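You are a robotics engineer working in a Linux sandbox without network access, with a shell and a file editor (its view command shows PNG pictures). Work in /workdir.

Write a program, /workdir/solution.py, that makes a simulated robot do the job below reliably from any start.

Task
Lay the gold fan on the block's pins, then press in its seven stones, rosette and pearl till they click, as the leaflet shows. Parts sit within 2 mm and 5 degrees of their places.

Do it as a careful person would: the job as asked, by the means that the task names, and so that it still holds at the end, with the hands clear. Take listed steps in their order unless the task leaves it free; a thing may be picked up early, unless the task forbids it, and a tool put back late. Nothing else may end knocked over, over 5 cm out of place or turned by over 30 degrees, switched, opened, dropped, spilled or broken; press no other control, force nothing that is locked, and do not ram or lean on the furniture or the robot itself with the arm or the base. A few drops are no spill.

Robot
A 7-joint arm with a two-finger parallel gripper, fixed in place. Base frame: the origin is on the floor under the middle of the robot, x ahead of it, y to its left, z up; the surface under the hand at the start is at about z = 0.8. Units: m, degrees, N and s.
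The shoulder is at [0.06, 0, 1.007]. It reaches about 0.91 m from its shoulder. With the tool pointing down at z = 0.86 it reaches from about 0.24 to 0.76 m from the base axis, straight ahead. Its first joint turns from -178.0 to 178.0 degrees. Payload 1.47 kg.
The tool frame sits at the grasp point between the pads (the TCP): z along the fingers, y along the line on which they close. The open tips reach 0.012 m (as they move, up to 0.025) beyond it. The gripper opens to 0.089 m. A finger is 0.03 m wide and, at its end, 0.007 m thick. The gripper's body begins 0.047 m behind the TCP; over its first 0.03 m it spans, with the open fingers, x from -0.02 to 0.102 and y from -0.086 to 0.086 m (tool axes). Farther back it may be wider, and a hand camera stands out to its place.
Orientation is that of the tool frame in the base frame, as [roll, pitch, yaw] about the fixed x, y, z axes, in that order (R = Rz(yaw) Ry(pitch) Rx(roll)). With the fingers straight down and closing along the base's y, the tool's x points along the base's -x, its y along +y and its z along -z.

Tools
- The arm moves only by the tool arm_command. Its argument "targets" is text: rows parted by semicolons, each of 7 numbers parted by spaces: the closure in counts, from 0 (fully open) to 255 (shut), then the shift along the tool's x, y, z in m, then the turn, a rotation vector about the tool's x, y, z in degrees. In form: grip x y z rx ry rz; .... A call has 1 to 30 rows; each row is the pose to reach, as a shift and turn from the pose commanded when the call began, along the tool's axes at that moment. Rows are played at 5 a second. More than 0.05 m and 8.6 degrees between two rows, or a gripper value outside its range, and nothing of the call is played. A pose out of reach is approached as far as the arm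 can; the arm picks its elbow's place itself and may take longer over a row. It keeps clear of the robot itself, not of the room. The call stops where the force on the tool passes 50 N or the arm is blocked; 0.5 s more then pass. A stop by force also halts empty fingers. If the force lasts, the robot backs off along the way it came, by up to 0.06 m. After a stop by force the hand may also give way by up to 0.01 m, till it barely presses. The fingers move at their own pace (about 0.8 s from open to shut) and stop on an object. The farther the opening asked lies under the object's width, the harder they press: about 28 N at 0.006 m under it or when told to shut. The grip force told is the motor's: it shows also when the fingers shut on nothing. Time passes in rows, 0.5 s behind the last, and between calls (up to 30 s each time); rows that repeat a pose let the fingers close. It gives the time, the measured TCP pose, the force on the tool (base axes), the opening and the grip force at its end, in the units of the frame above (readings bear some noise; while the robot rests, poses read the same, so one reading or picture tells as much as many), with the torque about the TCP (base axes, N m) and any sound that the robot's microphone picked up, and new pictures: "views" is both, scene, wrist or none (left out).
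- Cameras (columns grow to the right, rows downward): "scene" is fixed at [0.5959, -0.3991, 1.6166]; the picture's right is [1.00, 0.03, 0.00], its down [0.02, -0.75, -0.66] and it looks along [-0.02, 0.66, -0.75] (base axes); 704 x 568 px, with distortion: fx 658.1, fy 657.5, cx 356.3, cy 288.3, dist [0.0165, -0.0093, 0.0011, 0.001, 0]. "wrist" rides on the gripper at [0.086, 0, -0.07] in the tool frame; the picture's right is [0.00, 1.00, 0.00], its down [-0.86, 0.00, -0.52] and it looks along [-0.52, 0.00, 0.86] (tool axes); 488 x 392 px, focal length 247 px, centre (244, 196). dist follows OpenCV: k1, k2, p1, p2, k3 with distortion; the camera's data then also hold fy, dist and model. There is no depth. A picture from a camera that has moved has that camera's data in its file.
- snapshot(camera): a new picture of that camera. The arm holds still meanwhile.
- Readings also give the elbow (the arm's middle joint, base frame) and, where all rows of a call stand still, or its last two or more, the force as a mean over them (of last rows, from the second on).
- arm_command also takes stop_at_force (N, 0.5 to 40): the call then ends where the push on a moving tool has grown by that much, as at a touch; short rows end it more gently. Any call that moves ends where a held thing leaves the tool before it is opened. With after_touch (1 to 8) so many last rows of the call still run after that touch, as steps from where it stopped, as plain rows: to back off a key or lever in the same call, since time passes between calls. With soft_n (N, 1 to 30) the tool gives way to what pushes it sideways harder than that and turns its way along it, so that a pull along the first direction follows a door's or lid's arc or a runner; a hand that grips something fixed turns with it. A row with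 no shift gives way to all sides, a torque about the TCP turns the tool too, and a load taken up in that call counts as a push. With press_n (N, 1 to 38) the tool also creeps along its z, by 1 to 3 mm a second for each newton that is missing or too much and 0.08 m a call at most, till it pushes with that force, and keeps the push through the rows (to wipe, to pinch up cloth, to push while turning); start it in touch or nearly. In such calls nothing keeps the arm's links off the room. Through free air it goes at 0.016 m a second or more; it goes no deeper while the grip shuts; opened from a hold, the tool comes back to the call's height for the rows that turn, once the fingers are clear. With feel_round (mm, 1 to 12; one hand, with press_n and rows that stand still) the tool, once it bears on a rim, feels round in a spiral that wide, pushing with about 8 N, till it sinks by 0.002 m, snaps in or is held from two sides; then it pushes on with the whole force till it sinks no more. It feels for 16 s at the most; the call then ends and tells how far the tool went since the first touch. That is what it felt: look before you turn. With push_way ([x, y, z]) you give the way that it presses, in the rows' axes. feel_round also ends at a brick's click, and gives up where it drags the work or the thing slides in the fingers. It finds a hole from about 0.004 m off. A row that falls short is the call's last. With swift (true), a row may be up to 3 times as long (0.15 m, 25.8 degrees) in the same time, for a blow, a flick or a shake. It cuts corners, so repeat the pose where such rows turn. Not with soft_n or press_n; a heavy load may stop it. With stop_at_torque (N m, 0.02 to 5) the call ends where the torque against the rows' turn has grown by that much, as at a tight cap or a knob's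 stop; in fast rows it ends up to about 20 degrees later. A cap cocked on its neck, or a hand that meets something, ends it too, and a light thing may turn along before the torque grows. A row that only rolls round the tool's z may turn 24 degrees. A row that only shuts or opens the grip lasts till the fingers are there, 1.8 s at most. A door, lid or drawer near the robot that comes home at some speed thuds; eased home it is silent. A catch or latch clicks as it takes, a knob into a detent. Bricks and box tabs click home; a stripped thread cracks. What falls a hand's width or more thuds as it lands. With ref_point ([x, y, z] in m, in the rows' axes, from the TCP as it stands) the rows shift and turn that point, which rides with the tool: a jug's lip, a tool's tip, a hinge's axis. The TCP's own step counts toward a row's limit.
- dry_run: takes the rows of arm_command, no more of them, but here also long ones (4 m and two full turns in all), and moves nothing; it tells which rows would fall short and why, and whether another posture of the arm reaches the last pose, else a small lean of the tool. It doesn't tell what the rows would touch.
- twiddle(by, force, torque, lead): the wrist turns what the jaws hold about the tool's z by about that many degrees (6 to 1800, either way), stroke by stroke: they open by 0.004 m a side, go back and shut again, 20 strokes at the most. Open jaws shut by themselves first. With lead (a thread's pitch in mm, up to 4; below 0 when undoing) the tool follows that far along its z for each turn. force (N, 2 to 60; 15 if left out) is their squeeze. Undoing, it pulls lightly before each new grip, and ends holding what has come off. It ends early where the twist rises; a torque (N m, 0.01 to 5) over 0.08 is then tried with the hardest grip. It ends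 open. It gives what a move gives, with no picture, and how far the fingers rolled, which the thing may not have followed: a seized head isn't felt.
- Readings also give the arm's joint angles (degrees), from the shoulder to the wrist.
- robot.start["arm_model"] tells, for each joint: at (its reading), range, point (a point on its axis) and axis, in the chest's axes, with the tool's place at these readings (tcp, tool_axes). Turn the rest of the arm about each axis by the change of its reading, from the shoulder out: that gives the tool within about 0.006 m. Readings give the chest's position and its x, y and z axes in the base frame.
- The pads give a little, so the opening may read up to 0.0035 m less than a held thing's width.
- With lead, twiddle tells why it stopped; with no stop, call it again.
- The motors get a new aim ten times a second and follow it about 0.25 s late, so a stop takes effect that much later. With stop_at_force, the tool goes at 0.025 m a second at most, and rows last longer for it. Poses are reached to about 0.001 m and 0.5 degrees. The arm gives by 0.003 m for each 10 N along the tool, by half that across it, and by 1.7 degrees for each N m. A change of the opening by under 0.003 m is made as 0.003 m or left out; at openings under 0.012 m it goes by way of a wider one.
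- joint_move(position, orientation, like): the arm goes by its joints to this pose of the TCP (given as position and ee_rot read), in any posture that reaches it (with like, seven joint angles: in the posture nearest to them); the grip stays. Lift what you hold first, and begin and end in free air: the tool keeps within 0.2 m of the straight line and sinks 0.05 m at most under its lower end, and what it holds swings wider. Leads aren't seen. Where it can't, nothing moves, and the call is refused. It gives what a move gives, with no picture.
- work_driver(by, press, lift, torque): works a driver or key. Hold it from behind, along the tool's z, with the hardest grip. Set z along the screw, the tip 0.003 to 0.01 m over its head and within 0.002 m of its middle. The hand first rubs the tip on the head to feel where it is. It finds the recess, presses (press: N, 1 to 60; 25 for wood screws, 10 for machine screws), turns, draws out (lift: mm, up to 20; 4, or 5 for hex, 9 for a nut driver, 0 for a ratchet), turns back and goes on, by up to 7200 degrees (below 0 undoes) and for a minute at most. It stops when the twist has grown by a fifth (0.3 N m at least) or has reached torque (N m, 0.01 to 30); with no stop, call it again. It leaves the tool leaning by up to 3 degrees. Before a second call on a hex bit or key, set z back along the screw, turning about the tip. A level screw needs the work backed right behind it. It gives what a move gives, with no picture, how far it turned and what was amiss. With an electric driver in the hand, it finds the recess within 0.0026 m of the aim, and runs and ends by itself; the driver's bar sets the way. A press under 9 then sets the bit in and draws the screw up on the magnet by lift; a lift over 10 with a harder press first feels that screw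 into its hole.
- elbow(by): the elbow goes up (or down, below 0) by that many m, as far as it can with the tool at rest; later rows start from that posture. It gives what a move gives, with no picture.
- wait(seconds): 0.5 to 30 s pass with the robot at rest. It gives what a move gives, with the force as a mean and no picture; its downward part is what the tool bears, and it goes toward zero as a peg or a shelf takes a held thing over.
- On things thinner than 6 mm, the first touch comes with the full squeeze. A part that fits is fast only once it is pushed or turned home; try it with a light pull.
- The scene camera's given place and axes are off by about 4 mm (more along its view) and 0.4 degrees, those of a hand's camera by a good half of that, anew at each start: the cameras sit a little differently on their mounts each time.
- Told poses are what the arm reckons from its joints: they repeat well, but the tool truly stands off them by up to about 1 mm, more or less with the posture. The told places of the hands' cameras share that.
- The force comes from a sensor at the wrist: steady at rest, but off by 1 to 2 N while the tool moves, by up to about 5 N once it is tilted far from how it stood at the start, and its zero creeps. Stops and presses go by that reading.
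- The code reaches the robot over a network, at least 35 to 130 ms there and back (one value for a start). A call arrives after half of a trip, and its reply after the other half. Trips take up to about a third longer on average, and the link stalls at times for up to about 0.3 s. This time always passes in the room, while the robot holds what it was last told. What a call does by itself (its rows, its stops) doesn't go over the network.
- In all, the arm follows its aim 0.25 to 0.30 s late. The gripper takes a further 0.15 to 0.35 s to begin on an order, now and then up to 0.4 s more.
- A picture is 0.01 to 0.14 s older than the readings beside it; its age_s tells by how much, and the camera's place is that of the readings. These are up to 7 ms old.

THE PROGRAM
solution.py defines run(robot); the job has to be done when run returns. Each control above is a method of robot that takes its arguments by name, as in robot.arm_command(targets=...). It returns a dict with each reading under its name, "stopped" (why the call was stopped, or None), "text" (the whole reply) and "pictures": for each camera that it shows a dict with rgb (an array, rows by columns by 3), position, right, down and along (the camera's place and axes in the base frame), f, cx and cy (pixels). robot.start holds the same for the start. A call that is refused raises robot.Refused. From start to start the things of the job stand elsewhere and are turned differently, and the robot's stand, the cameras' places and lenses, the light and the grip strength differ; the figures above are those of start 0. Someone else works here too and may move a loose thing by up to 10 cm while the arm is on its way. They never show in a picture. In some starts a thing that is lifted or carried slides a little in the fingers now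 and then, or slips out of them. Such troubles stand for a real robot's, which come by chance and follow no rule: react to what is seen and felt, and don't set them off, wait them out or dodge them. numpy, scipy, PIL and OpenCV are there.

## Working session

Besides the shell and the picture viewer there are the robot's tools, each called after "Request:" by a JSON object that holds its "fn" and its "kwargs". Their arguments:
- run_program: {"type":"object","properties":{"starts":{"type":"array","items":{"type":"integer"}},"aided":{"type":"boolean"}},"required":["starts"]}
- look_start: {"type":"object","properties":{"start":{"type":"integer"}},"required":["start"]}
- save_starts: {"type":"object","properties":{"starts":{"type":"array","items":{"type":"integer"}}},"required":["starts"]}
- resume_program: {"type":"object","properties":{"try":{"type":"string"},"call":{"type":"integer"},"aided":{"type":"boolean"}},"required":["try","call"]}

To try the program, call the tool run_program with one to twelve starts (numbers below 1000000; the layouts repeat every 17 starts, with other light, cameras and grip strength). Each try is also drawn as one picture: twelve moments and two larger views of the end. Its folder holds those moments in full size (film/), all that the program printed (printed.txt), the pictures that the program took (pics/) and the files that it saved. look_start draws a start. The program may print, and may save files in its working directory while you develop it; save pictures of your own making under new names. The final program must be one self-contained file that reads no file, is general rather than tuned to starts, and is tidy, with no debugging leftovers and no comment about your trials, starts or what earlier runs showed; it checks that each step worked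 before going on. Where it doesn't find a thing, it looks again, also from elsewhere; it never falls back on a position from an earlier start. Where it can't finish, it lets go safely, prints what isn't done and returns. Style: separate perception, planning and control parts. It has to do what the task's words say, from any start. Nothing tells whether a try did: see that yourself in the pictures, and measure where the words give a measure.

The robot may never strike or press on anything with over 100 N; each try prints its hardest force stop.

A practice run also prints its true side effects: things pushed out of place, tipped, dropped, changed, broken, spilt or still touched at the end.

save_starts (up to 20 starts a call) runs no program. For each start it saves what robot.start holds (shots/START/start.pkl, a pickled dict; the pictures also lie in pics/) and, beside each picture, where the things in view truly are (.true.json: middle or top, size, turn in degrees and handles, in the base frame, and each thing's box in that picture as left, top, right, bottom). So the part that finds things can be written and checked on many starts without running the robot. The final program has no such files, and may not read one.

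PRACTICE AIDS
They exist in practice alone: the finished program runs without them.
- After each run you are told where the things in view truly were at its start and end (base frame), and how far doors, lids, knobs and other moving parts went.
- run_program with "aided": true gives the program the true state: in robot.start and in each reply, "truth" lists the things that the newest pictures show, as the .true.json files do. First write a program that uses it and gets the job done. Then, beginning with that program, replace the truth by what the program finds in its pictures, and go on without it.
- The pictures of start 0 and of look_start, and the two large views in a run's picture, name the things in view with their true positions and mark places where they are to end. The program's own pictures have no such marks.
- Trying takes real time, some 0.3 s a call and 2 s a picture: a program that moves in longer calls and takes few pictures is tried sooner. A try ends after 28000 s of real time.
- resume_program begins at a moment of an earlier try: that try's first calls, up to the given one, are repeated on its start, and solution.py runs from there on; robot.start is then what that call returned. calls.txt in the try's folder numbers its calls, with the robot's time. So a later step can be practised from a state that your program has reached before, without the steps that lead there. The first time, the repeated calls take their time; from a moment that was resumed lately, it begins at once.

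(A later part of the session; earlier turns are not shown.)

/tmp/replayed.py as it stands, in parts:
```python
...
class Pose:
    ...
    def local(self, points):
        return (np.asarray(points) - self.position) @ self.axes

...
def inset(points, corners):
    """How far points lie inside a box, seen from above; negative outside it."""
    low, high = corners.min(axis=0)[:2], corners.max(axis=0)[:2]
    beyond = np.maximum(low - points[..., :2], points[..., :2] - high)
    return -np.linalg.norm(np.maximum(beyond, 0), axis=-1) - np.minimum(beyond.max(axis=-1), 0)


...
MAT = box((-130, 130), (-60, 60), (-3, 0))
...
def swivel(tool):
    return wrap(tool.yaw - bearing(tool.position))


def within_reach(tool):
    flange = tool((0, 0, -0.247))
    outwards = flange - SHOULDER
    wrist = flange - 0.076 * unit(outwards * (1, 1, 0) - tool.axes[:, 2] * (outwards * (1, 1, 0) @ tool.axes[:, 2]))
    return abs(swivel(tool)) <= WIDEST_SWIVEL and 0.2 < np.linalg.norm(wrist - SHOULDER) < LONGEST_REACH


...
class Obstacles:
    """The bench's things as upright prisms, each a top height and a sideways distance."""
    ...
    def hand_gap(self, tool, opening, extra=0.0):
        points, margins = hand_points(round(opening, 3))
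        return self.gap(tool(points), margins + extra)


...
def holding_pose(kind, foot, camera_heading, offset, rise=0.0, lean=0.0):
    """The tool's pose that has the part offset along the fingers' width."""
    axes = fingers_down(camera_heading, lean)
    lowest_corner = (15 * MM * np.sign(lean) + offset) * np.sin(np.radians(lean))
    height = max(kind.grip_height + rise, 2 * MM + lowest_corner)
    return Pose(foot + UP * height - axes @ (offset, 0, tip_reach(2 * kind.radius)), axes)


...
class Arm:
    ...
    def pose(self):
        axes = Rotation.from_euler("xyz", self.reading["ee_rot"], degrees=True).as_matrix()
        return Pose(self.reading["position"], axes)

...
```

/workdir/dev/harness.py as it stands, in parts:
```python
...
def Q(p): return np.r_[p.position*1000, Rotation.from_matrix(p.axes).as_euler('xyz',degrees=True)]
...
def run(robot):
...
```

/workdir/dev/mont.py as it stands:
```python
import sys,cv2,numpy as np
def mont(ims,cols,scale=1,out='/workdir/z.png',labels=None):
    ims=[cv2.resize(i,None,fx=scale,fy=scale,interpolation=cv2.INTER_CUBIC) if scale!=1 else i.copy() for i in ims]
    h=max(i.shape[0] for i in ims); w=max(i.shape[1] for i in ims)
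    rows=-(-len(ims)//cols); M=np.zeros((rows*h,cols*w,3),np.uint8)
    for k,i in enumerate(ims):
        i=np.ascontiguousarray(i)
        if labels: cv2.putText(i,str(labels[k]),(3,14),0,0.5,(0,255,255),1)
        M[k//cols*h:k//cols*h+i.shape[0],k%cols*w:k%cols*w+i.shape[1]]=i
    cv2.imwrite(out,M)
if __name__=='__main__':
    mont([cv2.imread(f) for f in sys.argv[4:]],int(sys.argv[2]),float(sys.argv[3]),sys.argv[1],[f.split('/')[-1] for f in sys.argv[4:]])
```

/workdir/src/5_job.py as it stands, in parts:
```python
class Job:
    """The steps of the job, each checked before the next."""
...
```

```bash
cd /workdir; cat src/3_planning.py; cat src/4_arm.py
```

```text
# =============================================================================
# Planning
# =============================================================================

SHOULDER = np.array([0.06, 0.0, 1.007])
WIDEST_SWIVEL = 130   # of the camera from straight outwards; past it the elbow swings round
LONGEST_REACH = 0.628  # from the shoulder to the middle of the wrist


def fingers_down(camera_heading, lean=0.0):
    """Tool axes; lean points the fingers that far towards the camera's side."""
    return turn(0, 0, camera_heading) @ np.diag([1.0, -1, -1]) @ turn(0, lean, 0)


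def bearing(point):
    return heading(np.subtract(point, SHOULDER))


def swivel(tool):
    return wrap(tool.yaw - bearing(tool.position))


def within_reach(tool):
    flange = tool((0, 0, -0.247))
    outwards = flange - SHOULDER
    wrist = flange - 0.076 * unit(outwards * (1, 1, 0) - tool.axes[:, 2] * (outwards * (1, 1, 0) @ tool.axes[:, 2]))
    return abs(swivel(tool)) <= WIDEST_SWIVEL and 0.2 < np.linalg.norm(wrist - SHOULDER) < LONGEST_REACH


def filled(corners, spacing):
    """A grid of points that fills a box."""
    axes = [np.linspace(low, high, int(np.ceil((high - low) / step / MM)) + 1)
            for low, high, step in zip(corners.min(axis=0), corners.max(axis=0), spacing)]
    return np.stack(np.meshgrid(*axes), -1).reshape(-1, 3)


@functools.lru_cache(maxsize=64)
def hand_points(opening):
    """Points of the hand in the tool's frame, and the margin that each is to keep."""
    section = [(0, 24), (0, 12), (0, 0), (3.5, 0), *np.linspace((7, 0), (17, 13), 7), (19, 25)]
    fingers = np.array([(x * MM, side * (opening / 2 + out * MM), tip_reach(opening) - back * MM)
                        for x in range(-15, 16, 3) for side in (-1, 1) for out, back in section])
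    groups = ([(fingers, 1 * MM)]
              + [(filled(piece, (10, 10, 20)), 4 * MM) for piece in link_boxes(opening)]
              + [(filled(piece, (20, 20, 40)), 10 * MM) for piece in BODY_BOXES])
    return (np.vstack([points for points, _ in groups]),
            np.concatenate([np.full(len(points), margin) for points, margin in groups]))


class Obstacles:
    """The bench's things as upright prisms, each a top height and a sideways distance."""

    def __init__(self, bench, without=None):
        self.bench, self.prisms = bench, []
        self._add_box(bench.block, BLOCK, 0)
        for pin in PINS:
            self._add_post(bench.block(pin), PIN_RADIUS, PIN_HEIGHT)
        if bench.mat:
            self._add_box(bench.mat, MAT, 0)
        if bench.fan:
            self._add_fan_plate(bench.fan.pose)
        for part in bench.loose + bench.seated:
            if part is not without and part.trust > 0.25:
                self._add_post(part.pose.position, part.kind.radius, part.kind.height)
        self.prisms.append((np.inf, lambda points: inset(bench.frame.local(points), WORK_AREA)))
        if bench.leaflet:
            self.prisms.append((TABLE_Z + LEAFLET[:, 2].max(), self._from_leaflet))

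    def _add_box(self, pose, corners, top):
        self.prisms.append((pose.position[2] + top, lambda points: -inset(pose.local(points), corners)))

    def _add_post(self, foot, radius, height):
        self.prisms.append((foot[2] + height,
                            lambda points: np.linalg.norm(points[:, :2] - foot[:2], axis=1) - radius))

    def _add_fan_plate(self, pose):
        def from_plate(points):
            flat = pose.local(points)[:, :2]
            return np.maximum(np.linalg.norm(flat, axis=1) - 65 * MM, -15 * MM - flat[:, 1])

        self.prisms.append((pose.position[2] + PLATE_TOP, from_plate))

    def _from_leaflet(self, points):
        x, y, z = self.bench.leaflet.local(points).T
        half, _, top = LEAFLET.max(axis=0)
        slope = LEAFLET[1, 1] / top
        return np.maximum(np.abs(x) - half, (slope * z - y) / np.hypot(1, slope))

    def gap(self, points, margins):
        """The least sideways room that is left beyond the points' margins."""
        lowest = points[:, 2] - margins
        if lowest.min() < TABLE_Z:
            return -1.0
        room = 1.0
        for top, distance in self.prisms:
            under = lowest < top
            if under.any():
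                room = min(room, (distance(points[under]) - margins[under]).min())
        return room

    def hand_gap(self, tool, opening, extra=0.0):
        points, margins = hand_points(round(opening, 3))
        return self.gap(tool(points), margins + extra)


@dataclass
class Grasp:
    tool: Pose
    opening: float   # on the way in
    lean: float
    room: float


AMPLE_ROOM = 6 * MM
RELEASE_SPARE = 6 * MM


def holding_pose(kind, foot, camera_heading, offset, rise=0.0, lean=0.0):
    """The tool's pose that has the part offset along the fingers' width."""
    axes = fingers_down(camera_heading, lean)
    lowest_corner = (15 * MM * np.sign(lean) + offset) * np.sin(np.radians(lean))
    height = max(kind.grip_height + rise, 2 * MM + lowest_corner)
    return Pose(foot + UP * height - axes @ (offset, 0, tip_reach(2 * kind.radius)), axes)


def grasp_options(part, leans):
    """(cost, camera heading, offset, rise, lean) of the ways to hold a part."""
    if part.kind is FAN:   # pads that face the plate keep it from drooping
        turns, rises = [(angle, abs(wrap(angle, 180)) / 20 * MM) for angle in range(0, 360, 10)], (0,)
    else:   # the rosette wants each pad on two petals
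        turns, rises = [(angle, 0) for angle in range(0, 360, int(part.kind.period) or 6)], (0,)
    offsets = MM * np.array([0, 5, -5, 8, -8, 10.5, -10.5])
    return [(cost + offset ** 2 / (40 * MM) + rise / 2 + abs(lean) / 4 * MM,
             part.pose.yaw + angle, offset, rise, lean)
            for (angle, cost), offset, rise, lean in itertools.product(turns, offsets, rises, leans)]


def swivel_cost(tool):
    return abs(swivel(tool)) / 150 * MM


def plan_seat(obstacles, kind, place, in_hand):
    """(merit, tool pose) of the roomiest way to bring a held part to a place, or (-1, None)."""
    best = (-1.0, None)
    tools = [place @ Pose.flat((0, 0, 0), angle) @ in_hand.inverse()
             for angle in range(0, 360, int(kind.period) or 6)]
    for tool in sorted(tools, key=swivel_cost):
        if AMPLE_ROOM - swivel_cost(tool) > best[0] and within_reach(tool) and within_reach(tool.shifted(UP * 0.03)):
            room = min(obstacles.hand_gap(tool, 2 * kind.radius + spare) for spare in (0, RELEASE_SPARE))
            merit = min(room, AMPLE_ROOM) - swivel_cost(tool)
            if room > 0 and merit > best[0]:
                best = (merit, tool)
    return best


def plan_grasp(bench, part, place=None, leans=(0,), near=None):
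    """The roomiest grasp of a part that also lets it be brought to the place; near is a tool pose to prefer."""
    kind, obstacles = part.kind, Obstacles(bench, without=part)
    best, best_merit, at_place = None, -1.0, {}
    for cost, camera_heading, offset, rise, lean in sorted(grasp_options(part, leans)):
        tool = holding_pose(kind, part.pose.position, camera_heading, offset, rise, lean)
        cost += swivel_cost(tool) + (1 * MM if near and abs(wrap(tool.yaw - near.yaw)) > 4 else 0)
        if AMPLE_ROOM - cost <= best_merit or not (within_reach(tool) and within_reach(tool.shifted(UP * 0.05))):
            continue
        if obstacles.hand_gap(tool, 2 * kind.radius) < 0:
            continue
        gaps = [(obstacles.hand_gap(tool, 2 * kind.radius + spare), spare) for spare in (12 * MM, 8 * MM, 5 * MM)]
        room, spare = max((min(gap + MM, spare / 2) if gap > 0 else -1, spare) for gap, spare in gaps)
        if room < 0 or room - cost <= best_merit:
            continue
        merit = room - cost
        if place is not None:
            key = (camera_heading if kind is FAN else 0, offset, rise, lean)
            if key not in at_place:
                at_place[key] = plan_seat(obstacles, kind, place, tool.inverse() @ part.pose)[0]
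            merit = min(room, at_place[key] + 2 * MM) - cost
        if merit > max(best_merit, -0.5):
            best, best_merit = Grasp(tool, 2 * kind.radius + spare, lean, room), merit
    return best


def plan_spot(bench, kind, now, in_hand):
    """(place, tool pose) of the nearest level, open spot where the held part can be gripped afresh."""
    obstacles = Obstacles(bench)
    footprint = np.vstack([lathe([(radius, 1)], sides=16) for radius in (kind.radius / MM + 4, 0, 22, 32, 42)])
    if kind is FAN:
        footprint = np.vstack([footprint, np.vstack(FAN.solids)[::5] * (1.1, 1.1, 0) + UP * MM])
    spots = bench.frame(filled(SPARE_AREA, (10, 10, 1)))
    for spot in spots[np.argsort(np.linalg.norm((spots - now.position)[:, :2], axis=1))]:
        place = Pose.flat((*spot[:2], bench.level(spot)), now.yaw)
        points = place(footprint)
        if (place.position[2] < bench.block.position[2] and inset(bench.frame.local(points), SPARE_AREA).min() > 0
                and within_reach(Pose(place.position + UP * 0.1, fingers_down(bearing(spot))))
                and within_reach(Pose(place.position + unit(spot - SHOULDER) * 0.03, fingers_down(bearing(spot))))
                and all(bench.level(point) == place.position[2] for point in points[:16])
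                and obstacles.gap(points, np.zeros(len(points))) > 0):
            tool = plan_seat(obstacles, kind, place, in_hand)[1]
            if tool:
                return place, tool
    return None, None


def between(start, goal, longest=0.04, widest=7.5):
    """Tool poses in even steps up to the goal; the camera never swings past the robot's side."""
    first, last = (bearing(tool.position) + swivel(tool) for tool in (start, goal))
    rest = turn(0, 0, -first) @ start.axes
    tip = Rotation.from_matrix(rest.T @ turn(0, 0, -last) @ goal.axes).as_rotvec(degrees=True)
    shift = goal.position - start.position
    count = int(np.ceil(max(np.linalg.norm(shift) / longest,
                            (abs(last - first) + np.linalg.norm(tip)) / widest, 1)))
    return [Pose(start.position + share * shift,
                 turn(0, 0, first + share * (last - first)) @ rest @ turn(*(share * tip)))
            for share in np.arange(1, count + 1) / count]


def plan_route(obstacles, start, goal, opening, load=None):
    """Corner poses of the lowest clear way: up, across and down. load is points in the tool's frame."""
    def clear(tool):
        return (obstacles.hand_gap(tool, opening, extra=4 * MM) > 0
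                and (load is None or obstacles.gap(tool(load), np.full(len(load), 5 * MM)) > 0))

    def at_height(tool, z):
        return Pose((*tool.position[:2], z), tool.axes)

    def in_lane(tool):
        spot = obstacles.bench.frame.local(tool.position)
        return Pose(obstacles.bench.frame((spot[0], -0.1, spot[2])), tool.axes)

    base = max(start.position[2], goal.position[2])
    for rise in (0, 0.008, 0.016, 0.025, 0.04, 0.06, 0.1, 0.15, 0.22):
        above = [at_height(tool, base + rise) for tool in (start, goal)]
        for corners in (above, [above[0], in_lane(above[0]), in_lane(above[1]), above[1]]):
            if all(clear(tool) for a, b in zip(corners, corners[1:]) for tool in between(a, b, 0.01, 6)):
                return corners + [goal]
    return None


def viewpoint(point, height, camera_heading, ahead=0.0, lean=0.0):
    """The tool's pose that has the camera this high, and the point this far ahead of it."""
    axes = fingers_down(camera_heading, lean)
    camera = point + UP * height + turn(0, 0, camera_heading) @ (ahead, 0, 0)
    return Pose(camera - axes @ CAMERA_MOUNT.position, axes)


def plan_look(bench, point, heights, camera_heading, ahead, opening):
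    """A clear pose for looking at a point, with the camera as near to that heading as can be."""
    obstacles = Obstacles(bench)
    for lean, height, off in itertools.product((0, 15), heights, (0, 30, -30, 60, -60, 90, -90, 135, -135, 180)):
        tool = viewpoint(point, height, camera_heading + off, ahead, lean)
        if within_reach(tool) and obstacles.hand_gap(tool, opening, extra=8 * MM) > 0:
            return tool
    return None


def along_bench(frame, spot, height, side=1):
    """A look along the bench from over a spot of the bench's frame."""
    point = np.append(frame((*spot, 0))[:2], TABLE_Z)
    outwards = bearing(point)
    return viewpoint(point, height, outwards + np.clip(wrap(frame.yaw + 90 + 90 * side - outwards), -105, 105))


def survey_poses(frame):
    return [along_bench(frame, (x, -0.06), 0.3) for x in (-0.2, 0.0, 0.22)]


def search_poses(bench, around):
    """Looks for a missing part: round the point where it last was, then all over from both sides."""
    poses = [] if around is None else [
        plan_look(bench, around, (0.24, 0.3), bearing(around) + side, 0.05, FULL_OPENING / 2) for side in (90, -90)]
    poses += survey_poses(bench.frame)
    poses += [along_bench(bench.frame, spot, 0.22, side=-1)
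              for spot in ((0.46, -0.1), (0.3, -0.1), (0.14, -0.1), (0.0, 0.05), (-0.05, -0.1))]
    obstacles = Obstacles(bench)
    return [tool for tool in poses
            if tool and within_reach(tool) and obstacles.hand_gap(tool, FULL_OPENING, extra=8 * MM) > 0]


def sweep_poses(start):
    """High looks all round the robot's front, the nearest first."""
    for outwards in sorted(range(-120, 121, 30), key=lambda angle: abs(angle - bearing(start))):
        yield Pose(SHOULDER + turn(0, 0, outwards) @ (0.4, 0, 0.14), fingers_down(outwards + 90))


# =============================================================================
# Control
# =============================================================================

class Trouble(Exception):
    """A step did not work out."""


class Arm:
    """The robot's controls in terms of poses in the base frame."""

    def __init__(self, robot):
        self.robot, self.reading = robot, robot.start
        self.closure = 0
        self.mount_error = Pose()
        self.snaps = 0

    @property
    def pose(self):
        axes = Rotation.from_euler("xyz", self.reading["ee_rot"], degrees=True).as_matrix()
        return Pose(self.reading["position"], axes)

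    @property
    def opening(self):
        return self.reading["grip_width"]

    def play(self, poses, start=None, **options):
        """One call with a row for each pose; gives why it stopped, or None."""
        start, rows = (start or self.pose).inverse(), []
        for pose in poses:
            step = start @ pose
            numbers = (*step.position, *Rotation.from_matrix(step.axes).as_rotvec(degrees=True))
            rows.append(" ".join([str(self.closure), *(f"{number:.5f}" for number in numbers)]))
        self.reading = self.robot.arm_command(targets="; ".join(rows), **options)
        self.snaps += any(sound in str(self.reading.get("heard")) for sound in ("snap", "click"))
        return self.reading["stopped"]

    def follow(self, corners, longest=0.04):
        """Go through the corner poses in free air, pausing at each."""
        rows, last = [], self.pose
        for corner in corners:
            leg = between(last, corner, longest)
            if len(leg) > 1 or np.linalg.norm(corner.position - last.position) > 2 * MM or corner is corners[-1]:
                rows += leg + [corner]
                last = corner
        for first in range(0, len(rows), 22):
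            if self.play(rows[first:first + 22]):
                raise Trouble("the arm was stopped: " + self.reading["stopped"])

    def nudge(self, goal, start=None):
        """Go exactly to a pose close by; the arm ignores tiny steps, so it takes a detour."""
        detour = goal.shifted(MM * np.array([3, 3, 3]))
        if self.play([*between(start or self.pose, detour, 0.02), detour, goal, goal, goal], start):
            raise Trouble("the arm was stopped: " + self.reading["stopped"])

    def feel(self, shift, force):
        """Move by the shift until something is touched; tells whether it was."""
        return bool(self.play(between(self.pose, self.pose.shifted(shift), 3 * MM), stop_at_force=force))

    def press(self, force):
        """Push straight down until the force is reached, then ease off.

        The arm bends outwards under load, so its aim goes inwards as well.
        """
        way = -UP - 0.28 * unit((self.pose.position - SHOULDER) * (1, 1, 0))
        self.play([self.pose.shifted(way * step * 1.6 * MM) for step in range(1, 31)], stop_at_force=force)

    def set_opening(self, opening):
        self.closure = int(np.clip(round(255 * (1 - opening / FULL_OPENING)), 0, 255))
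        self.play([self.pose] * 2)

    def straighten_to(self, tool):
        """Go to a pose by the joints, with the elbow up in the arm's plane."""
        self.reading = self.robot.joint_move(
            position=tool.position.tolist(),
            orientation=Rotation.from_matrix(tool.axes).as_euler("xyz", degrees=True).tolist(),
            like=[bearing(tool.position), 20, 0, 100, 0, 70, -swivel(tool)])

    def look(self):
        picture = self.robot.snapshot(camera="wrist")["pictures"]["wrist"]
        return View(picture, self.opening, self.mount_error)
```

```bash
cd /workdir; cat src/5_job.py; cat dev/build.py dev/harness.py dev/replay.py dev/load.py
```

```text
class Job:
    """The steps of the job, each checked before the next."""

    def __init__(self, robot):
        self.robot, self.arm = robot, Arm(robot)
        self.bench = None
        self.held = None        # a Part whose pose is in the tool's frame
        self.last_seen = None   # where the part that is being worked on last was

    # --- Moving ---

    def go(self, goal):
        if goal is None:
            raise Trouble("there is no room for the hand")
        load = None if not self.held else np.vstack(self.held.solids() + [self.held.pose(lathe([(8, 0)]))])[::5]
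        route = plan_route(Obstacles(self.bench), self.arm.pose, goal, self.arm.opening, load)
        if route is None:
            raise Trouble("there is no clear way")
        self.arm.follow(route, 0.025 if self.held else 0.04)
        if np.linalg.norm(self.arm.pose.position - goal.position) > 5 * MM:
            raise Trouble("the arm fell short")

    def rise(self, height):
        self.arm.follow([self.arm.pose.shifted(UP * height)], 0.02)

    def look_at(self, point, heights, camera_heading, ahead):
        self.go(plan_look(self.bench, point, heights, camera_heading, ahead, self.arm.opening))
        return self.arm.look()

    # --- Getting to know the bench ---

    def find_block(self):
        """Roughly, from the first pictures or else from a sweep round the robot."""
        pictures, here = self.robot.start["pictures"], self.arm.pose.position
        views = [View(pictures["scene"]), View(pictures["wrist"], self.arm.opening)]
        self.arm.straighten_to(Pose((*here[:2], max(here[2], TABLE_Z + 0.3)), fingers_down(bearing(here) + 90)))
        for tool in [None, *sweep_poses(here)]:
            if tool:
                self.arm.follow([tool])
                views = [self.arm.look()]
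            block = best_block(views)
            if block:
                return block
        raise Trouble("the block is nowhere to be seen")

    def survey(self):
        rough, views = self.find_block(), []
        for tool in survey_poses(facing_robot(rough)):
            self.arm.follow([tool])
            views.append(self.arm.look())
        self.bench = bench = Bench(fit_block(views, best_block(views) or rough, (10, 10, 0, 0, 0, 3)).pose)
        bench.leaflet = find_leaflet(views, bench.frame)
        any(bench.note_fan(view) for view in views)
        self.calibrate()
        for view in views:
            view.camera = view.told @ self.arm.mount_error
        bench.leaflet, bench.mat = find_leaflet(views, bench.frame), find_mat(views, bench.frame)
        self.measure_block()
        for view in views:
            bench.note(view)
        dbg('leaflet', bench.leaflet and bench.frame.local(bench.leaflet.position) * 1000, 'mat', bench.mat and bench.frame.local(bench.mat.position) * 1000, [(p.kind.name[:3], round(p.trust, 1)) for p in bench.loose])

    def calibrate(self):
        """Find how the hand camera sits on its mount, by looking at the fan from three sides."""
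        for _ in range(4):
            views, fits = [], []
            for side in (100, 0, -100):
                middle = self.seek(FAN).pose((0, 0.025, 0))
                view = self.look_at(middle, (0.17, 0.22), bearing(middle) + side, 0.06)
                if not self.bench.note_fan(view):
                    self.bench.loose.remove(self.bench.fan)
                    continue
                views.append(view)
                fits.append(fit_fan([view], self.bench.fan.pose, (5, 5, 3, 1, 1, 3)))
            if len(views) == 3:
                mount_error, pose, disagreement = calibrate_mount(views, fits)
                dbg('mount', mount_error.position * 1000, disagreement * 1000, [round(f.support, 2) for f in fits], P(pose))
                if disagreement < 1 * MM and np.linalg.norm(mount_error.position) < 10 * MM:
                    self.arm.mount_error, self.bench.fan.pose = mount_error, pose
                    return
        raise Trouble("the looks at the fan disagree")

    def measure_block(self):
        bench = self.bench
        for side in (0, 180, 60, 120):
            view = self.look_at(bench.block(BLOCK.mean(axis=0) * (1, 1, 0)), (0.17, 0.22), bench.frame.yaw + side, 0.07)
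            fit = fit_block([view], best_block([view]) or bench.block, (5, 5, 0, 0, 0, 2),
                            bench.fan.solids() if bench.fan else [])
            dbg('block', P(fit.pose), fit.support, fit.count)
            if fit.support > 0.55:
                bench.block, bench.frame = pins_to_front(view, fit.pose), facing_robot(fit.pose)
                return
        raise Trouble("the block's edges do not show")

    # --- Finding a part ---

    def seek(self, kind):
        """The likeliest loose part of a kind, looking about for one if none is known."""
        bench = self.bench
        for tool in [None, *search_poses(bench, self.last_seen)]:
            if tool:
                self.go(tool)
                (bench.note_fan if kind is FAN else bench.note)(self.arm.look())
            part = bench.likeliest(kind, self.arm.pose.position)
            if part:
                return part
        raise Trouble(f"no {kind.name} is to be seen")

    def choose_grasp(self, part, place, near=None):
        """(grasp, whether it can take the part straight to its place)."""
        grasp = self.bench.stands_level(part) and plan_grasp(self.bench, part, place, near=near)
        if grasp:
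            return grasp, True
        grasp = plan_grasp(self.bench, part, leans=(0, 8, 14, 20, 26), near=near)
        if not grasp:
            raise Trouble(f"the {part.kind.name} cannot be gripped where it lies")
        return grasp, False

    def approach(self, part, place):
        """Measure a part from two sides and stop over it: (grasp, whether it is direct, last view)."""
        kind, bench = part.kind, self.bench
        self.last_seen = part.pose.position
        grasp, direct = self.choose_grasp(part, place)
        self.arm.set_opening(grasp.opening)
        if kind is FAN:
            first = self.look_at(part.pose((0, 0.025, 0)), (0.17, 0.22), grasp.tool.yaw, 0.06)
        else:
            first = self.look_at(part.pose.position, (0.14, 0.18, 0.24), grasp.tool.yaw, 0.015)
        if part not in ([bench.note_fan(first)] if kind is FAN else bench.note(first)):
            bench.forget(part)
            raise Trouble(f"the {kind.name} is not where it was")
        part.pose = measure([first], part).pose
        for _ in range(3):
            grasp, direct = self.choose_grasp(part, place, near=self.arm.pose)
            self.go(grasp.tool.shifted(UP * 0.025))
            view = self.arm.look()
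            bench.note(view)
            fit = measure([first, view], part)
            dbg(kind.name, Q(fit.pose), fit.support, fit.count, 'level', bench.level(fit.pose.position) * 1000)
            if min(fit.shares) < 0.3:
                bench.forget(part)
                raise Trouble(f"the {kind.name} is not where it was")
            part.pose = fit.pose
            if bench.stands_level(part):
                part.pose.position[2] = bench.level(part.pose.position)
            grasp, direct = self.choose_grasp(part, place, near=view.tool)
            if abs(wrap(grasp.tool.yaw - view.tool.yaw)) < 20:
                break
        else:
            self.go(grasp.tool.shifted(UP * 0.025))
        return grasp, direct

    # --- Handling a part ---

    def grip(self, part, grasp):
        arm, kind = self.arm, part.kind
        dbg('grasp', P(grasp.tool), grasp.opening * 1000, grasp.room * 1000, grasp.tool.local(part.pose.position) * 1000)
        if abs(arm.opening - grasp.opening) > 1.5 * MM:
            arm.set_opening(grasp.opening)
        arm.nudge(grasp.tool.shifted(UP * 0.015))
        if arm.feel(-UP * 0.015, 5) and arm.pose.position[2] > grasp.tool.position[2] + 1.5 * MM:
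            raise Trouble(f"the fingers met something over the {kind.name}")
        arm.set_opening(0)
        if abs(arm.opening - 2 * kind.radius) > 3 * MM:
            raise Trouble(f"the fingers closed to {arm.opening / MM:.0f} mm instead of on the {kind.name}")
        in_hand = arm.look().tool.inverse() @ part.pose
        self.held = Part(kind, in_hand.shifted((0, -in_hand.position[1], 0)))
        self.bench.forget(part)
        self.rise(0.012)

    def check_hold(self, view):
        """Bring the held part's pose up to date; it may have slid in the fingers."""
        kind = self.held.kind
        if self.arm.opening < kind.radius:
            raise Trouble(f"the {kind.name} has slipped out")
        fit = measure_held(view, self.held)
        dbg('held', self.held.pose.position * 1000, '->', view.tool.local(fit.pose.position) * 1000, fit.pose.tilt, fit.support, fit.count)
        if fit.support > 0.45:
            self.held.pose = view.tool.inverse() @ fit.pose

    def release(self):
        """Let the held part go, and give it with its pose in the base frame."""
        part, self.held = Part(self.held.kind, self.arm.pose @ self.held.pose, trust=2.0), None
        self.arm.set_opening(self.arm.opening + RELEASE_SPARE)
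        return part

    def put_down(self):
        """Stand the held part on an open spot close by."""
        kind, now = self.held.kind, self.arm.pose @ self.held.pose
        upright = self.arm.pose.inverse() @ Pose.flat(now.position, now.yaw)
        place, tool = plan_spot(self.bench, kind, now, upright)
        if not tool:
            raise Trouble(f"there is no room to put the {kind.name} down")
        dbg('spot', P(place))
        self.go(tool.shifted(UP * 0.008))
        self.arm.feel(-UP * 0.016, 3)
        part = self.release()
        part.pose = place
        self.bench.loose.append(part)
        self.rise(0.022)

    def fetch(self, kind, place):
        """End up holding a part of this kind in a way that suits the place."""
        for _ in range(3):
            part = self.seek(kind)
            grasp, direct = self.approach(part, place)
            self.grip(part, grasp)
            if direct:
                return
            self.put_down()
        raise Trouble(f"the {kind.name} could not be taken up well")

    def bring_over(self, place, height):
        """Hold the part over a place, and give the view from there."""
        for _ in range(2):
            planned = self.held.pose
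            tool = plan_seat(Obstacles(self.bench), self.held.kind, place, planned)[1]
            self.go(tool and tool.shifted(UP * height))
            self.arm.nudge(tool.shifted(UP * height))
            view = self.arm.look()
            self.check_hold(view)
            if np.linalg.norm(self.held.pose.position - planned.position) < 3 * MM:
                break
        return view

    def lower(self, view, place, clear):
        """Line the held part up this far over the place and lower it; gives how high it stopped."""
        now = view.tool @ self.held.pose
        period = self.held.kind.period
        yaw = now.yaw + wrap(place.yaw - now.yaw, period) if period else now.yaw
        self.arm.nudge(Pose.flat(place.position + UP * clear, yaw) @ self.held.pose.inverse(), view.tool)
        self.arm.feel(-UP * (clear + 6 * MM), 6)
        return self.arm.pose(self.held.pose.position)[2] - place.position[2]

    def push_home(self, part, camera_heading):
        """Press on the top of a part with the shut fingers; tells whether it clicked."""
        arm, snaps = self.arm, self.arm.snaps
        self.rise(0.016)
        arm.set_opening(0)
        top = part.pose(UP * (part.kind.height + SNAP_TRAVEL))
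        tool = Pose(top + UP * (tip_reach(0) + 4 * MM), fingers_down(camera_heading))
        arm.nudge(tool)
        arm.feel(-UP * 0.01, 4)
        high = arm.pose.position[2] - tip_reach(0) - top[2]
        for force in (24, 34):
            if arm.snaps == snaps and high < 2 * MM:
                arm.press(force)
                dbg('push', force, high * 1000, (arm.pose.position[2] - tip_reach(0) - top[2]) * 1000, arm.snaps - snaps, arm.reading['wrist_force'])
        return arm.snaps > snaps

    # --- The leaflet's steps ---

    def lay_fan(self):
        bench = self.bench
        self.fetch(FAN, bench.block)
        view = self.bring_over(bench.block, PIN_HEIGHT + 6 * MM)
        high = self.lower(view, bench.block, PIN_HEIGHT + 3 * MM)
        dbg('fan high', high * 1000)
        if high > 2.5 * MM:
            raise Trouble("the fan does not go over the pins")
        bench.loose.append(self.release())
        self.rise(0.05)
        fit = fit_fan([self.arm.look()], bench.block, (2, 2, 2, 2, 2, 2), look="bright")
        off = bench.block.inverse() @ fit.pose
        dbg('fan off', P(off), fit.support, fit.count)
        if fit.support < 0.4 or np.linalg.norm(off.position) > 3 * MM or off.tilt > 2.5 or abs(off.yaw) > 2.5:
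            raise Trouble("the fan does not lie flat on the pins")
        bench.forget(bench.fan)
        bench.seated.append(Part(FAN, Pose.flat((*fit.pose.position[:2], bench.block.position[2]), fit.pose.yaw)))

    def set_part(self, kind, spot):
        arm, bench = self.arm, self.bench
        self.fetch(kind, bench.fan.pose @ Pose(spot))
        view = self.bring_over(bench.fan.pose @ Pose(spot), 0.016)
        covers = [s for part in bench.seated[1:] for s in part.solids()] + [view.tool(s) for s in self.held.solids()]
        fit = fit_fan([view], bench.fan.pose, (1, 1, 0.2, 0, 0, 0.4), covers, look="bright")
        dbg('fan', (fit.pose.position - bench.fan.pose.position) * 1000, fit.pose.yaw - bench.fan.pose.yaw, fit.support, fit.count)
        place = (fit.pose if fit.support > 0.5 and fit.count > 60 else bench.fan.pose) @ Pose(spot)
        place.position[2] = bench.block.position[2] + spot[2]
        snaps = arm.snaps
        high = self.lower(view, place, 9 * MM if kind is ROSETTE else 6.5 * MM) - SNAP_TRAVEL
        dbg('high', high * 1000, arm.reading['wrist_force'])
        if kind is not ROSETTE and arm.snaps == snaps and high < 4 * MM:
            arm.press(20)
            dbg('pressed', (arm.pose(self.held.pose.position) - place.position) * 1000, arm.snaps - snaps, arm.reading['wrist_force'], arm.reading['stopped'][:30] if arm.reading['stopped'] else None)
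        if arm.snaps == snaps and high > 2.5 * MM:
            raise Trouble(f"the {kind.name} does not go into its place")
        part = self.release()
        part.pose = place
        if arm.snaps == snaps and not self.push_home(part, arm.pose.yaw):
            bench.loose.append(part)
            raise Trouble(f"the {kind.name} did not click")
        bench.seated.append(part)
        self.rise(0.02)

    def recover(self):
        """Get the hand empty and clear after a step went wrong."""
        if self.held and self.arm.opening < self.held.kind.radius:
            self.last_seen, self.held = self.arm.pose(self.held.pose.position), None
            self.last_seen[2] = TABLE_Z
        if self.held:
            self.rise(0.012)
            self.put_down()
        else:
            self.arm.set_opening(self.arm.opening + RELEASE_SPARE)
            self.rise(0.03)

    def attempt(self, step, *arguments):
        for _ in range(6):
            try:
                return step(*arguments)
            except Trouble as trouble:
                print(f"Trying again: {trouble}.")
                dbg('trouble')
                self.recover()
        raise Trouble("too many tries")

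    def finish(self):
        self.rise(0.1)


def run(robot):
    job = Job(robot)
    try:
        job.survey()
        job.attempt(job.lay_fan)
        for kind, spot in SETTINGS:
            job.attempt(job.set_part, kind, spot)
        print("Done: the fan is on its pins and all nine parts have clicked in.")
    except Trouble as trouble:
        print(f"Not finished: {trouble}.")
    job.finish()
"""build.py [final] | [job=file] [resume=run_folder:call]"""
import sys,glob
a=dict(x.split('=') if '=' in x else (x,1) for x in sys.argv[1:])
fs=sorted(glob.glob('/workdir/src/[1-9]_*.py'))
s=''.join(open(f).read() for f in fs)
if 'job' in a: s+=open(a['job']).read()
if 'final' in a:
    import re
    s=''.join(l for l in s.splitlines(True) if not re.match(r'\s*dbg\(',l))
    assert 'dbg' not in s
else:
    r=a.get('resume'); r=('/workdir/runs/%s/log.pkl'%r.split(':')[0],int(r.split(':')[1])) if r else None
    s+='\n_RESUME=%r\n'%(r,)+open('/workdir/dev/harness.py').read()
open('/workdir/solution.py','w').write(s); compile(s,'solution.py','exec'); print(len(s.splitlines()),'lines')


# ---- development harness (not part of the final program) ----
import pickle as _pk, time as _time, traceback as _tb
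class _Rec:
    def __init__(s, robot, old=None, upto=0):
        s._r = robot; s.log = []; s.old = old; s.upto = upto
        s.start = _unpack(old[0]['reply']) if old else robot.start
        s.Refused = robot.Refused if robot is not None else KeyError
        s.log.append(dict(name='start', kw={}, reply=_pack(s.start)))
    def __getattr__(s, name):
        def call(**kw):
            n = len(s.log)
            if s.old and n <= s.upto:
                if n >= len(s.old): raise SystemExit('log ended')
                e = s.old[n]
                if e['name'] != name: raise SystemExit('replay diverged at %d: %s vs %s' % (n, name, e['name']))
                s.log.append(e)
                if e.get('refused'): raise s.Refused(e['refused'])
                return _unpack(e['reply'])
            try: r = getattr(s._r, name)(**kw)
            except s.Refused as x:
                s.log.append(dict(name=name, kw=kw, refused=str(x), reply={})); raise
            s.log.append(dict(name=name, kw=kw, reply=_pack(r)))
            return r
        return call
def _pack(r):
    r = dict(r)
    r['pictures'] = {k: dict(p, rgb=cv2.imencode('.png', np.asarray(p['rgb']))[1]) for k, p in (r.get('pictures') or {}).items()}
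    return r
def _unpack(r):
    r = dict(r)
    r['pictures'] = {k: dict(p, rgb=cv2.imdecode(p['rgb'], 1)) for k, p in r['pictures'].items()}
    return r
def P(p): return np.r_[p.position*1000, p.yaw, p.tilt]
def Q(p): return np.r_[p.position*1000, Rotation.from_matrix(p.axes).as_euler('xyz',degrees=True)]
_run = run
_REC = None; _DBG = []; _LOUD = False
def dbg(*a):
    _DBG.append(' '.join(map(str,('[%d]' % (len(_REC.log) - 1 if _REC else -1), *[np.round(x, 2) if isinstance(x, (float, np.ndarray, np.floating)) else x for x in a]))))
    if _LOUD: print(_DBG[-1])
def run(robot):
    global _REC, _LOUD
    _LOUD = robot is None
    np.set_printoptions(suppress=True, linewidth=200, precision=2)
    old = _pk.load(open(_RESUME[0], 'rb')) if _RESUME else None
    _REC = _Rec(robot, old, _RESUME[1] if _RESUME else 0)
    try: _run(_REC)
    except Exception: _tb.print_exc(file=__import__('sys').stdout)
    finally:
        if robot is not None: _pk.dump(_REC.log, open('log.pkl', 'wb')); open('dbg.txt','w').write('\n'.join(_DBG)+'\n')
"""replay.py run_no [job.py] : offline replay of a recorded run through the current code"""
import sys,glob
sys.path.insert(0,'/workdir/dev')
src=''.join(open(f).read() for f in sorted(glob.glob('/workdir/src/[1-9]_*.py')))
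if len(sys.argv)>2: src+=open(sys.argv[2]).read()
src+='\n_RESUME=(%r,10**9)\n'%(glob.glob('/workdir/runs/%03d_*'%int(sys.argv[1]))[0]+'/log.pkl')+open('/workdir/dev/harness.py').read()
open('/tmp/replayed.py','w').write(src)
exec(compile(src,'/tmp/replayed.py','exec'))
try: run(None)
except SystemExit as e: print(e)
import glob,pickle,json,sys,numpy as np,cv2
sys.path.insert(0,'/workdir/dev')
from mont import mont
np.set_printoptions(suppress=True,linewidth=200,precision=2)
exec(''.join(open(f).read() for f in sorted(glob.glob('/workdir/src/[1-9]_*.py'))))
_RESUME=None
exec(open('/workdir/dev/harness.py').read())
def getlog(name):
    import os
    f=glob.glob('/workdir/runs/%03d_*'%name)[0] if isinstance(name,int) else '/workdir/runs/'+name
    return pickle.load(open(f+'/log.pkl','rb'))
def getviews(log,mount=Pose()):
    out={};op=.089
    for n,e in enumerate(log):
        r=e['reply']; op=r.get('grip_width',op)
        if 'wrist' in r.get('pictures',{}):
            p=_unpack(r)['pictures']['wrist']; v=View(p,op,mount); v.bgr=np.ascontiguousarray(p['rgb'][...,::-1]); out[n]=v
    return out
def P(p): return np.r_[p.position*1000, p.yaw, p.tilt]
def crop(v,pt,half=40,scale=4,over=()):
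    c=v.project(np.array(pt)); M=np.array([[scale,0,half*scale-c[0]*scale+ (scale-1)/2],[0,scale,half*scale-c[1]*scale+(scale-1)/2]])
    im=cv2.warpAffine(v.bgr,M,(2*half*scale,2*half*scale),flags=cv2.INTER_CUBIC)
    for px,col in over:
        for q in px:
            x,y=(q-c)*scale+half*scale-.5
            if 0<=x<im.shape[1]-1 and 0<=y<im.shape[0]-1: im[int(round(y)),int(round(x))]=col
    return im
```

View /workdir/start0/pics/000_scene.png

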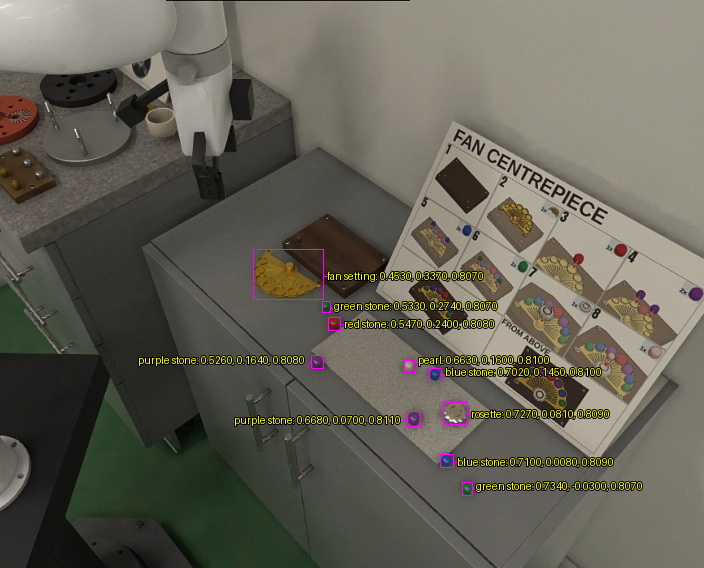

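```bash
cd /workdir; ls runs/018_start21 runs/018_start21/film; cat runs/018_start21/printed.txt; grep -n "green" -A3 runs/018_start21/dbg.txt | head -60; cat runs/018_start18/printed.txt; tail -30 runs/018_start18/dbg.txt; python3 -c "
import json;d=json.load(open('shots/4/pics/000_scene.true.json'));print(json.dumps(d)[:3000])" 2>/dev/null || ls shots/4 shots/4/pics
```

```text
runs/018_start21:
calls.txt
dbg.txt
film
film.png
log.pkl
pics
printed.txt
solution.py

runs/018_start21/film:
00_0s.png
01_23s.png
02_35s.png
03_53s.png
04_75s.png
05_93s.png
06_104s.png
07_127s.png
08_154s.png
09_184s.png
10_207s.png
11_239s.png
Trying again: the blue stone is not where it was.
Trying again: the green stone cannot be gripped where it lies.
Trying again: the green stone cannot be gripped where it lies.
Trying again: the green stone cannot be gripped where it lies.
Trying again: the green stone cannot be gripped where it lies.
Trying again: the green stone cannot be gripped where it lies.
Trying again: the green stone cannot be gripped where it lies.
Not finished: too many tries.
40:[135] green stone [587.68 361.45 798.6    0.     0.     0.  ] 0.65 72 level 800.0
41-[135] trouble
42-[137] trouble
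43-[139] trouble
Not finished: the arm fell short.

{"time_s": 0.0, "things": [{"name": "fan setting", "centre": [0.354, 0.511, 0.807], "size": [0.13, 0.078, 0.014], "yaw": -51.0, "tilt": 0, "foot_top_z": [0.8, 0.814], "box": [168, 428, 281, 510]}, {"name": "green stone", "centre": [0.588, 0.361, 0.807], "size": [0.013, 0.013, 0.014], "yaw": -162.0, "tilt": 0, "foot_top_z": [0.8, 0.814], "box": [334, 321, 344, 332]}, {"name": "blue stone", "centre": [0.493, 0.422, 0.807], "size": [0.015, 0.015, 0.015], "yaw": 131.0, "tilt": 0, "foot_top_z": [0.8, 0.815], "box": [289, 365, 301, 379]}, {"name": "purple stone", "centre": [0.528, 0.392, 0.811], "size": [0.017, 0.017, 0.015], "yaw": -87.0, "tilt": 0, "foot_top_z": [0.803, 0.818], "box": [311, 344, 325, 359]}, {"name": "red stone", "centre": [0.414, 0.351, 0.808], "size": [0.019, 0.019, 0.016], "yaw": -105.0, "tilt": 0, "foot_top_z": [0.8, 0.816], "box": [347, 402, 364, 420]}, {"name": "purple stone", "centre": [0.576, 0.288, 0.811], "size": [0.017, 0.017, 0.015], "yaw": 138.0, "tilt": 0, "foot_top_z": [0.803, 0.818], "box": [387, 319, 399, 334]}, {"name": "blue stone", "centre": [0.317, 0.411, 0.807], "size": [0.015, 0.015, 0.015], "yaw": 125.0, "tilt": 0, "foot_top_z": [0.8, 0.815], "box": [299, 467, 313, 485]}, {"name": "green stone", "centre": [0.5, 0.224, 0.807], "size": [0.013, 0.013, 0.014], "yaw": 129.0, "tilt": 0, "foot_top_z": [0.8, 0.814], "box": [445, 355, 455, 368]}, {"name": "rosette", "centre": [0.554, 0.184, 0.806], "size": [0.032, 0.032, 0.012], "yaw": 93.0, "tilt": 0, "foot_top_z": [0.8, 0.812], "box": [459, 326, 485, 345]}, {"name": "pearl", "centre": [0.724, 0.219, 0.807], "size": [0.014, 0.014, 0.013], "yaw": 163.0, "tilt": 0, "foot_top_z": [0.8, 0.813], "box": [423, 265, 432, 275]}]}
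```

```bash
cd /workdir; cat > dev/replay.py <<'EOF'
"""replay.py run_folder [job.py] : offline replay of a recorded run through the current code"""
import sys,glob
sys.path.insert(0,'/workdir/dev')
src=''.join(open(f).read() for f in sorted(glob.glob('/workdir/src/[1-9]_*.py')))
if len(sys.argv)>2: src+=open(sys.argv[2]).read()
src+='\n_RESUME=(%r,10**9)\n'%(glob.glob('/workdir/runs/%s*'%sys.argv[1])[0]+'/log.pkl')+open('/workdir/dev/harness.py').read()
open('/tmp/replayed.py','w').write(src)
exec(compile(src,'/tmp/replayed.py','exec'))
try: run(None)
except SystemExit as e: print(e)
EOF
cat > /tmp/j.py <<'EOF'

_cg=Job.choose_grasp
def cg(self,part,place,near=None):
    try: return _cg(self,part,place,near)
    except Trouble:
        import pickle
        b=self.bench
        print('part',Q(part.pose),'leaflet local',b.leaflet.local(part.pose.position)*1000,'mat',inset(b.mat.local(part.pose.position),MAT)*1000)
        ob=Obstacles(b,without=part)
        for z in (part.pose.position[2],0.8):
          for h in range(0,360,15):
            t=holding_pose(part.kind,np.r_[part.pose.position[:2],z],h,0)
            print(round(z*1000,1),h,within_reach(t),round(swivel(t)),[round(ob.hand_gap(t,.013+s)*1000,1) for s in (0,.005,.008,.012)])
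        raise SystemExit
Job.choose_grasp=cg
EOF
python3 dev/replay.py 018_start21 /tmp/j.py | tail -52; cat runs/018_start18/calls.txt | cut -c1-150 | tail -12
```

```text
[128] pressed [-0.36 -0.26 -0.2 ] 1 [-0.1, -0.5, 0.6] stopped in row 15: the force o
[135] green stone [587.68 361.45 798.6    0.     0.     0.  ] 0.65 72 level 800.0
part [587.68 361.45 798.6    0.     0.     0.  ] leaflet local [-128.27  -34.1    -1.4 ] mat -5.435826699384777
798.6 0 True -34 [np.float64(-23.2), np.float64(-23.2), np.float64(-23.2), np.float64(-23.2)]
798.6 15 True -19 [np.float64(-34.2), np.float64(-34.2), np.float64(-34.2), np.float64(-34.2)]
798.6 30 True -4 [np.float64(-39.0), np.float64(-39.0), np.float64(-39.0), np.float64(-39.0)]
798.6 45 True 11 [np.float64(-37.4), np.float64(-37.4), np.float64(-37.4), np.float64(-37.4)]
798.6 60 True 26 [np.float64(-39.0), np.float64(-39.0), np.float64(-39.0), np.float64(-39.0)]
798.6 75 True 41 [np.float64(-34.0), np.float64(-34.0), np.float64(-34.0), np.float64(-34.0)]
798.6 90 True 56 [np.float64(-22.7), np.float64(-22.7), np.float64(-22.7), np.float64(-22.7)]
798.6 105 True 71 [np.float64(-14.6), np.float64(-16.8), np.float64(-18.1), np.float64(-19.9)]
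798.6 120 True 86 [np.float64(-12.2), np.float64(-14.7), np.float64(-16.1), np.float64(-18.1)]
798.6 135 True 101 [np.float64(-9.4), np.float64(-11.9), np.float64(-13.4), np.float64(-15.4)]
798.6 150 True 116 [np.float64(-12.7), np.float64(-15.1), np.float64(-16.6), np.float64(-18.5)]
798.6 165 False 131 [np.float64(-14.9), np.float64(-17.0), np.float64(-18.3), np.float64(-20.0)]
798.6 180 False 146 [np.float64(-15.7), np.float64(-17.5), np.float64(-18.5), np.float64(-19.9)]
798.6 195 False 161 [np.float64(-15.2), np.float64(-16.4), np.float64(-17.1), np.float64(-18.1)]
798.6 210 False 176 [np.float64(-13.3), np.float64(-13.9), np.float64(-14.3), np.float64(-14.8)]
798.6 225 False -169 [np.float64(-10.9), np.float64(-10.9), np.float64(-10.9), np.float64(-11.0)]
798.6 240 False -154 [np.float64(-13.7), np.float64(-14.4), np.float64(-14.9), np.float64(-15.4)]
798.6 255 False -139 [np.float64(-15.4), np.float64(-16.7), np.float64(-17.5), np.float64(-18.5)]
798.6 270 True -124 [np.float64(-15.7), np.float64(-17.5), np.float64(-18.6), np.float64(-20.0)]
798.6 285 True -109 [np.float64(-14.6), np.float64(-16.8), np.float64(-18.1), np.float64(-19.9)]
798.6 300 True -94 [np.float64(-12.2), np.float64(-14.7), np.float64(-16.1), np.float64(-18.1)]
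798.6 315 True -79 [np.float64(-9.4), np.float64(-11.9), np.float64(-13.4), np.float64(-15.4)]
798.6 330 True -64 [np.float64(-12.7), np.float64(-15.1), np.float64(-16.6), np.float64(-18.5)]
798.6 345 True -49 [np.float64(-14.9), np.float64(-17.0), np.float64(-18.3), np.float64(-20.0)]
800.0 0 True -34 [np.float64(-22.4), np.float64(-22.4), np.float64(-22.4), np.float64(-22.4)]
800.0 15 True -19 [np.float64(-33.5), np.float64(-33.5), np.float64(-33.5), np.float64(-33.5)]
800.0 30 True -4 [np.float64(-38.3), np.float64(-38.3), np.float64(-38.3), np.float64(-38.3)]
800.0 45 True 11 [np.float64(-36.7), np.float64(-36.7), np.float64(-36.7), np.float64(-36.7)]
800.0 60 True 26 [np.float64(-38.3), np.float64(-38.3), np.float64(-38.3), np.float64(-38.3)]
800.0 75 True 41 [np.float64(-33.2), np.float64(-33.2), np.float64(-33.2), np.float64(-33.2)]
800.0 90 True 56 [np.float64(-22.0), np.float64(-22.0), np.float64(-22.0), np.float64(-22.0)]
800.0 105 True 71 [np.float64(-5.3), np.float64(-5.3), np.float64(-5.3), np.float64(-5.3)]
800.0 120 True 86 [np.float64(3.2), np.float64(3.2), np.float64(2.2), np.float64(0.6)]
800.0 135 True 101 [np.float64(8.4), np.float64(6.3), np.float64(5.0), np.float64(3.3)]
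800.0 150 True 116 [np.float64(3.1), np.float64(3.1), np.float64(2.2), np.float64(0.6)]
800.0 165 False 131 [np.float64(0.1), np.float64(0.1), np.float64(0.1), np.float64(0.1)]
800.0 180 False 146 [np.float64(1.0), np.float64(1.0), np.float64(1.0), np.float64(1.0)]
800.0 195 False 161 [np.float64(3.8), np.float64(3.8), np.float64(3.8), np.float64(3.8)]
800.0 210 False 176 [np.float64(3.4), np.float64(3.4), np.float64(3.4), np.float64(3.4)]
800.0 225 False -169 [np.float64(7.1), np.float64(7.1), np.float64(7.1), np.float64(7.1)]
800.0 240 False -154 [np.float64(3.4), np.float64(3.4), np.float64(3.4), np.float64(3.4)]
800.0 255 False -139 [np.float64(3.9), np.float64(3.9), np.float64(3.9), np.float64(3.9)]
800.0 270 True -124 [np.float64(0.9), np.float64(0.9), np.float64(0.9), np.float64(0.9)]
800.0 285 True -109 [np.float64(0.1), np.float64(0.1), np.float64(0.1), np.float64(0.1)]
800.0 300 True -94 [np.float64(3.2), np.float64(3.2), np.float64(2.2), np.float64(0.6)]
800.0 315 True -79 [np.float64(8.4), np.float64(6.3), np.float64(5.0), np.float64(3.3)]
800.0 330 True -64 [np.float64(3.1), np.float64(3.1), np.float64(2.2), np.float64(0.6)]
800.0 345 True -49 [np.float64(-5.9), np.float64(-5.9), np.float64(-5.9), np.float64(-5.9)]

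1 2.3 s joint_move
2 5.5 s arm_command
3 5.5 s snapshot
4 7.8 s arm_command
5 7.9 s snapshot
6 10.7 s arm_command
7 10.7 s snapshot
8 15.9 s arm_command
9 16.8 s arm_command
```

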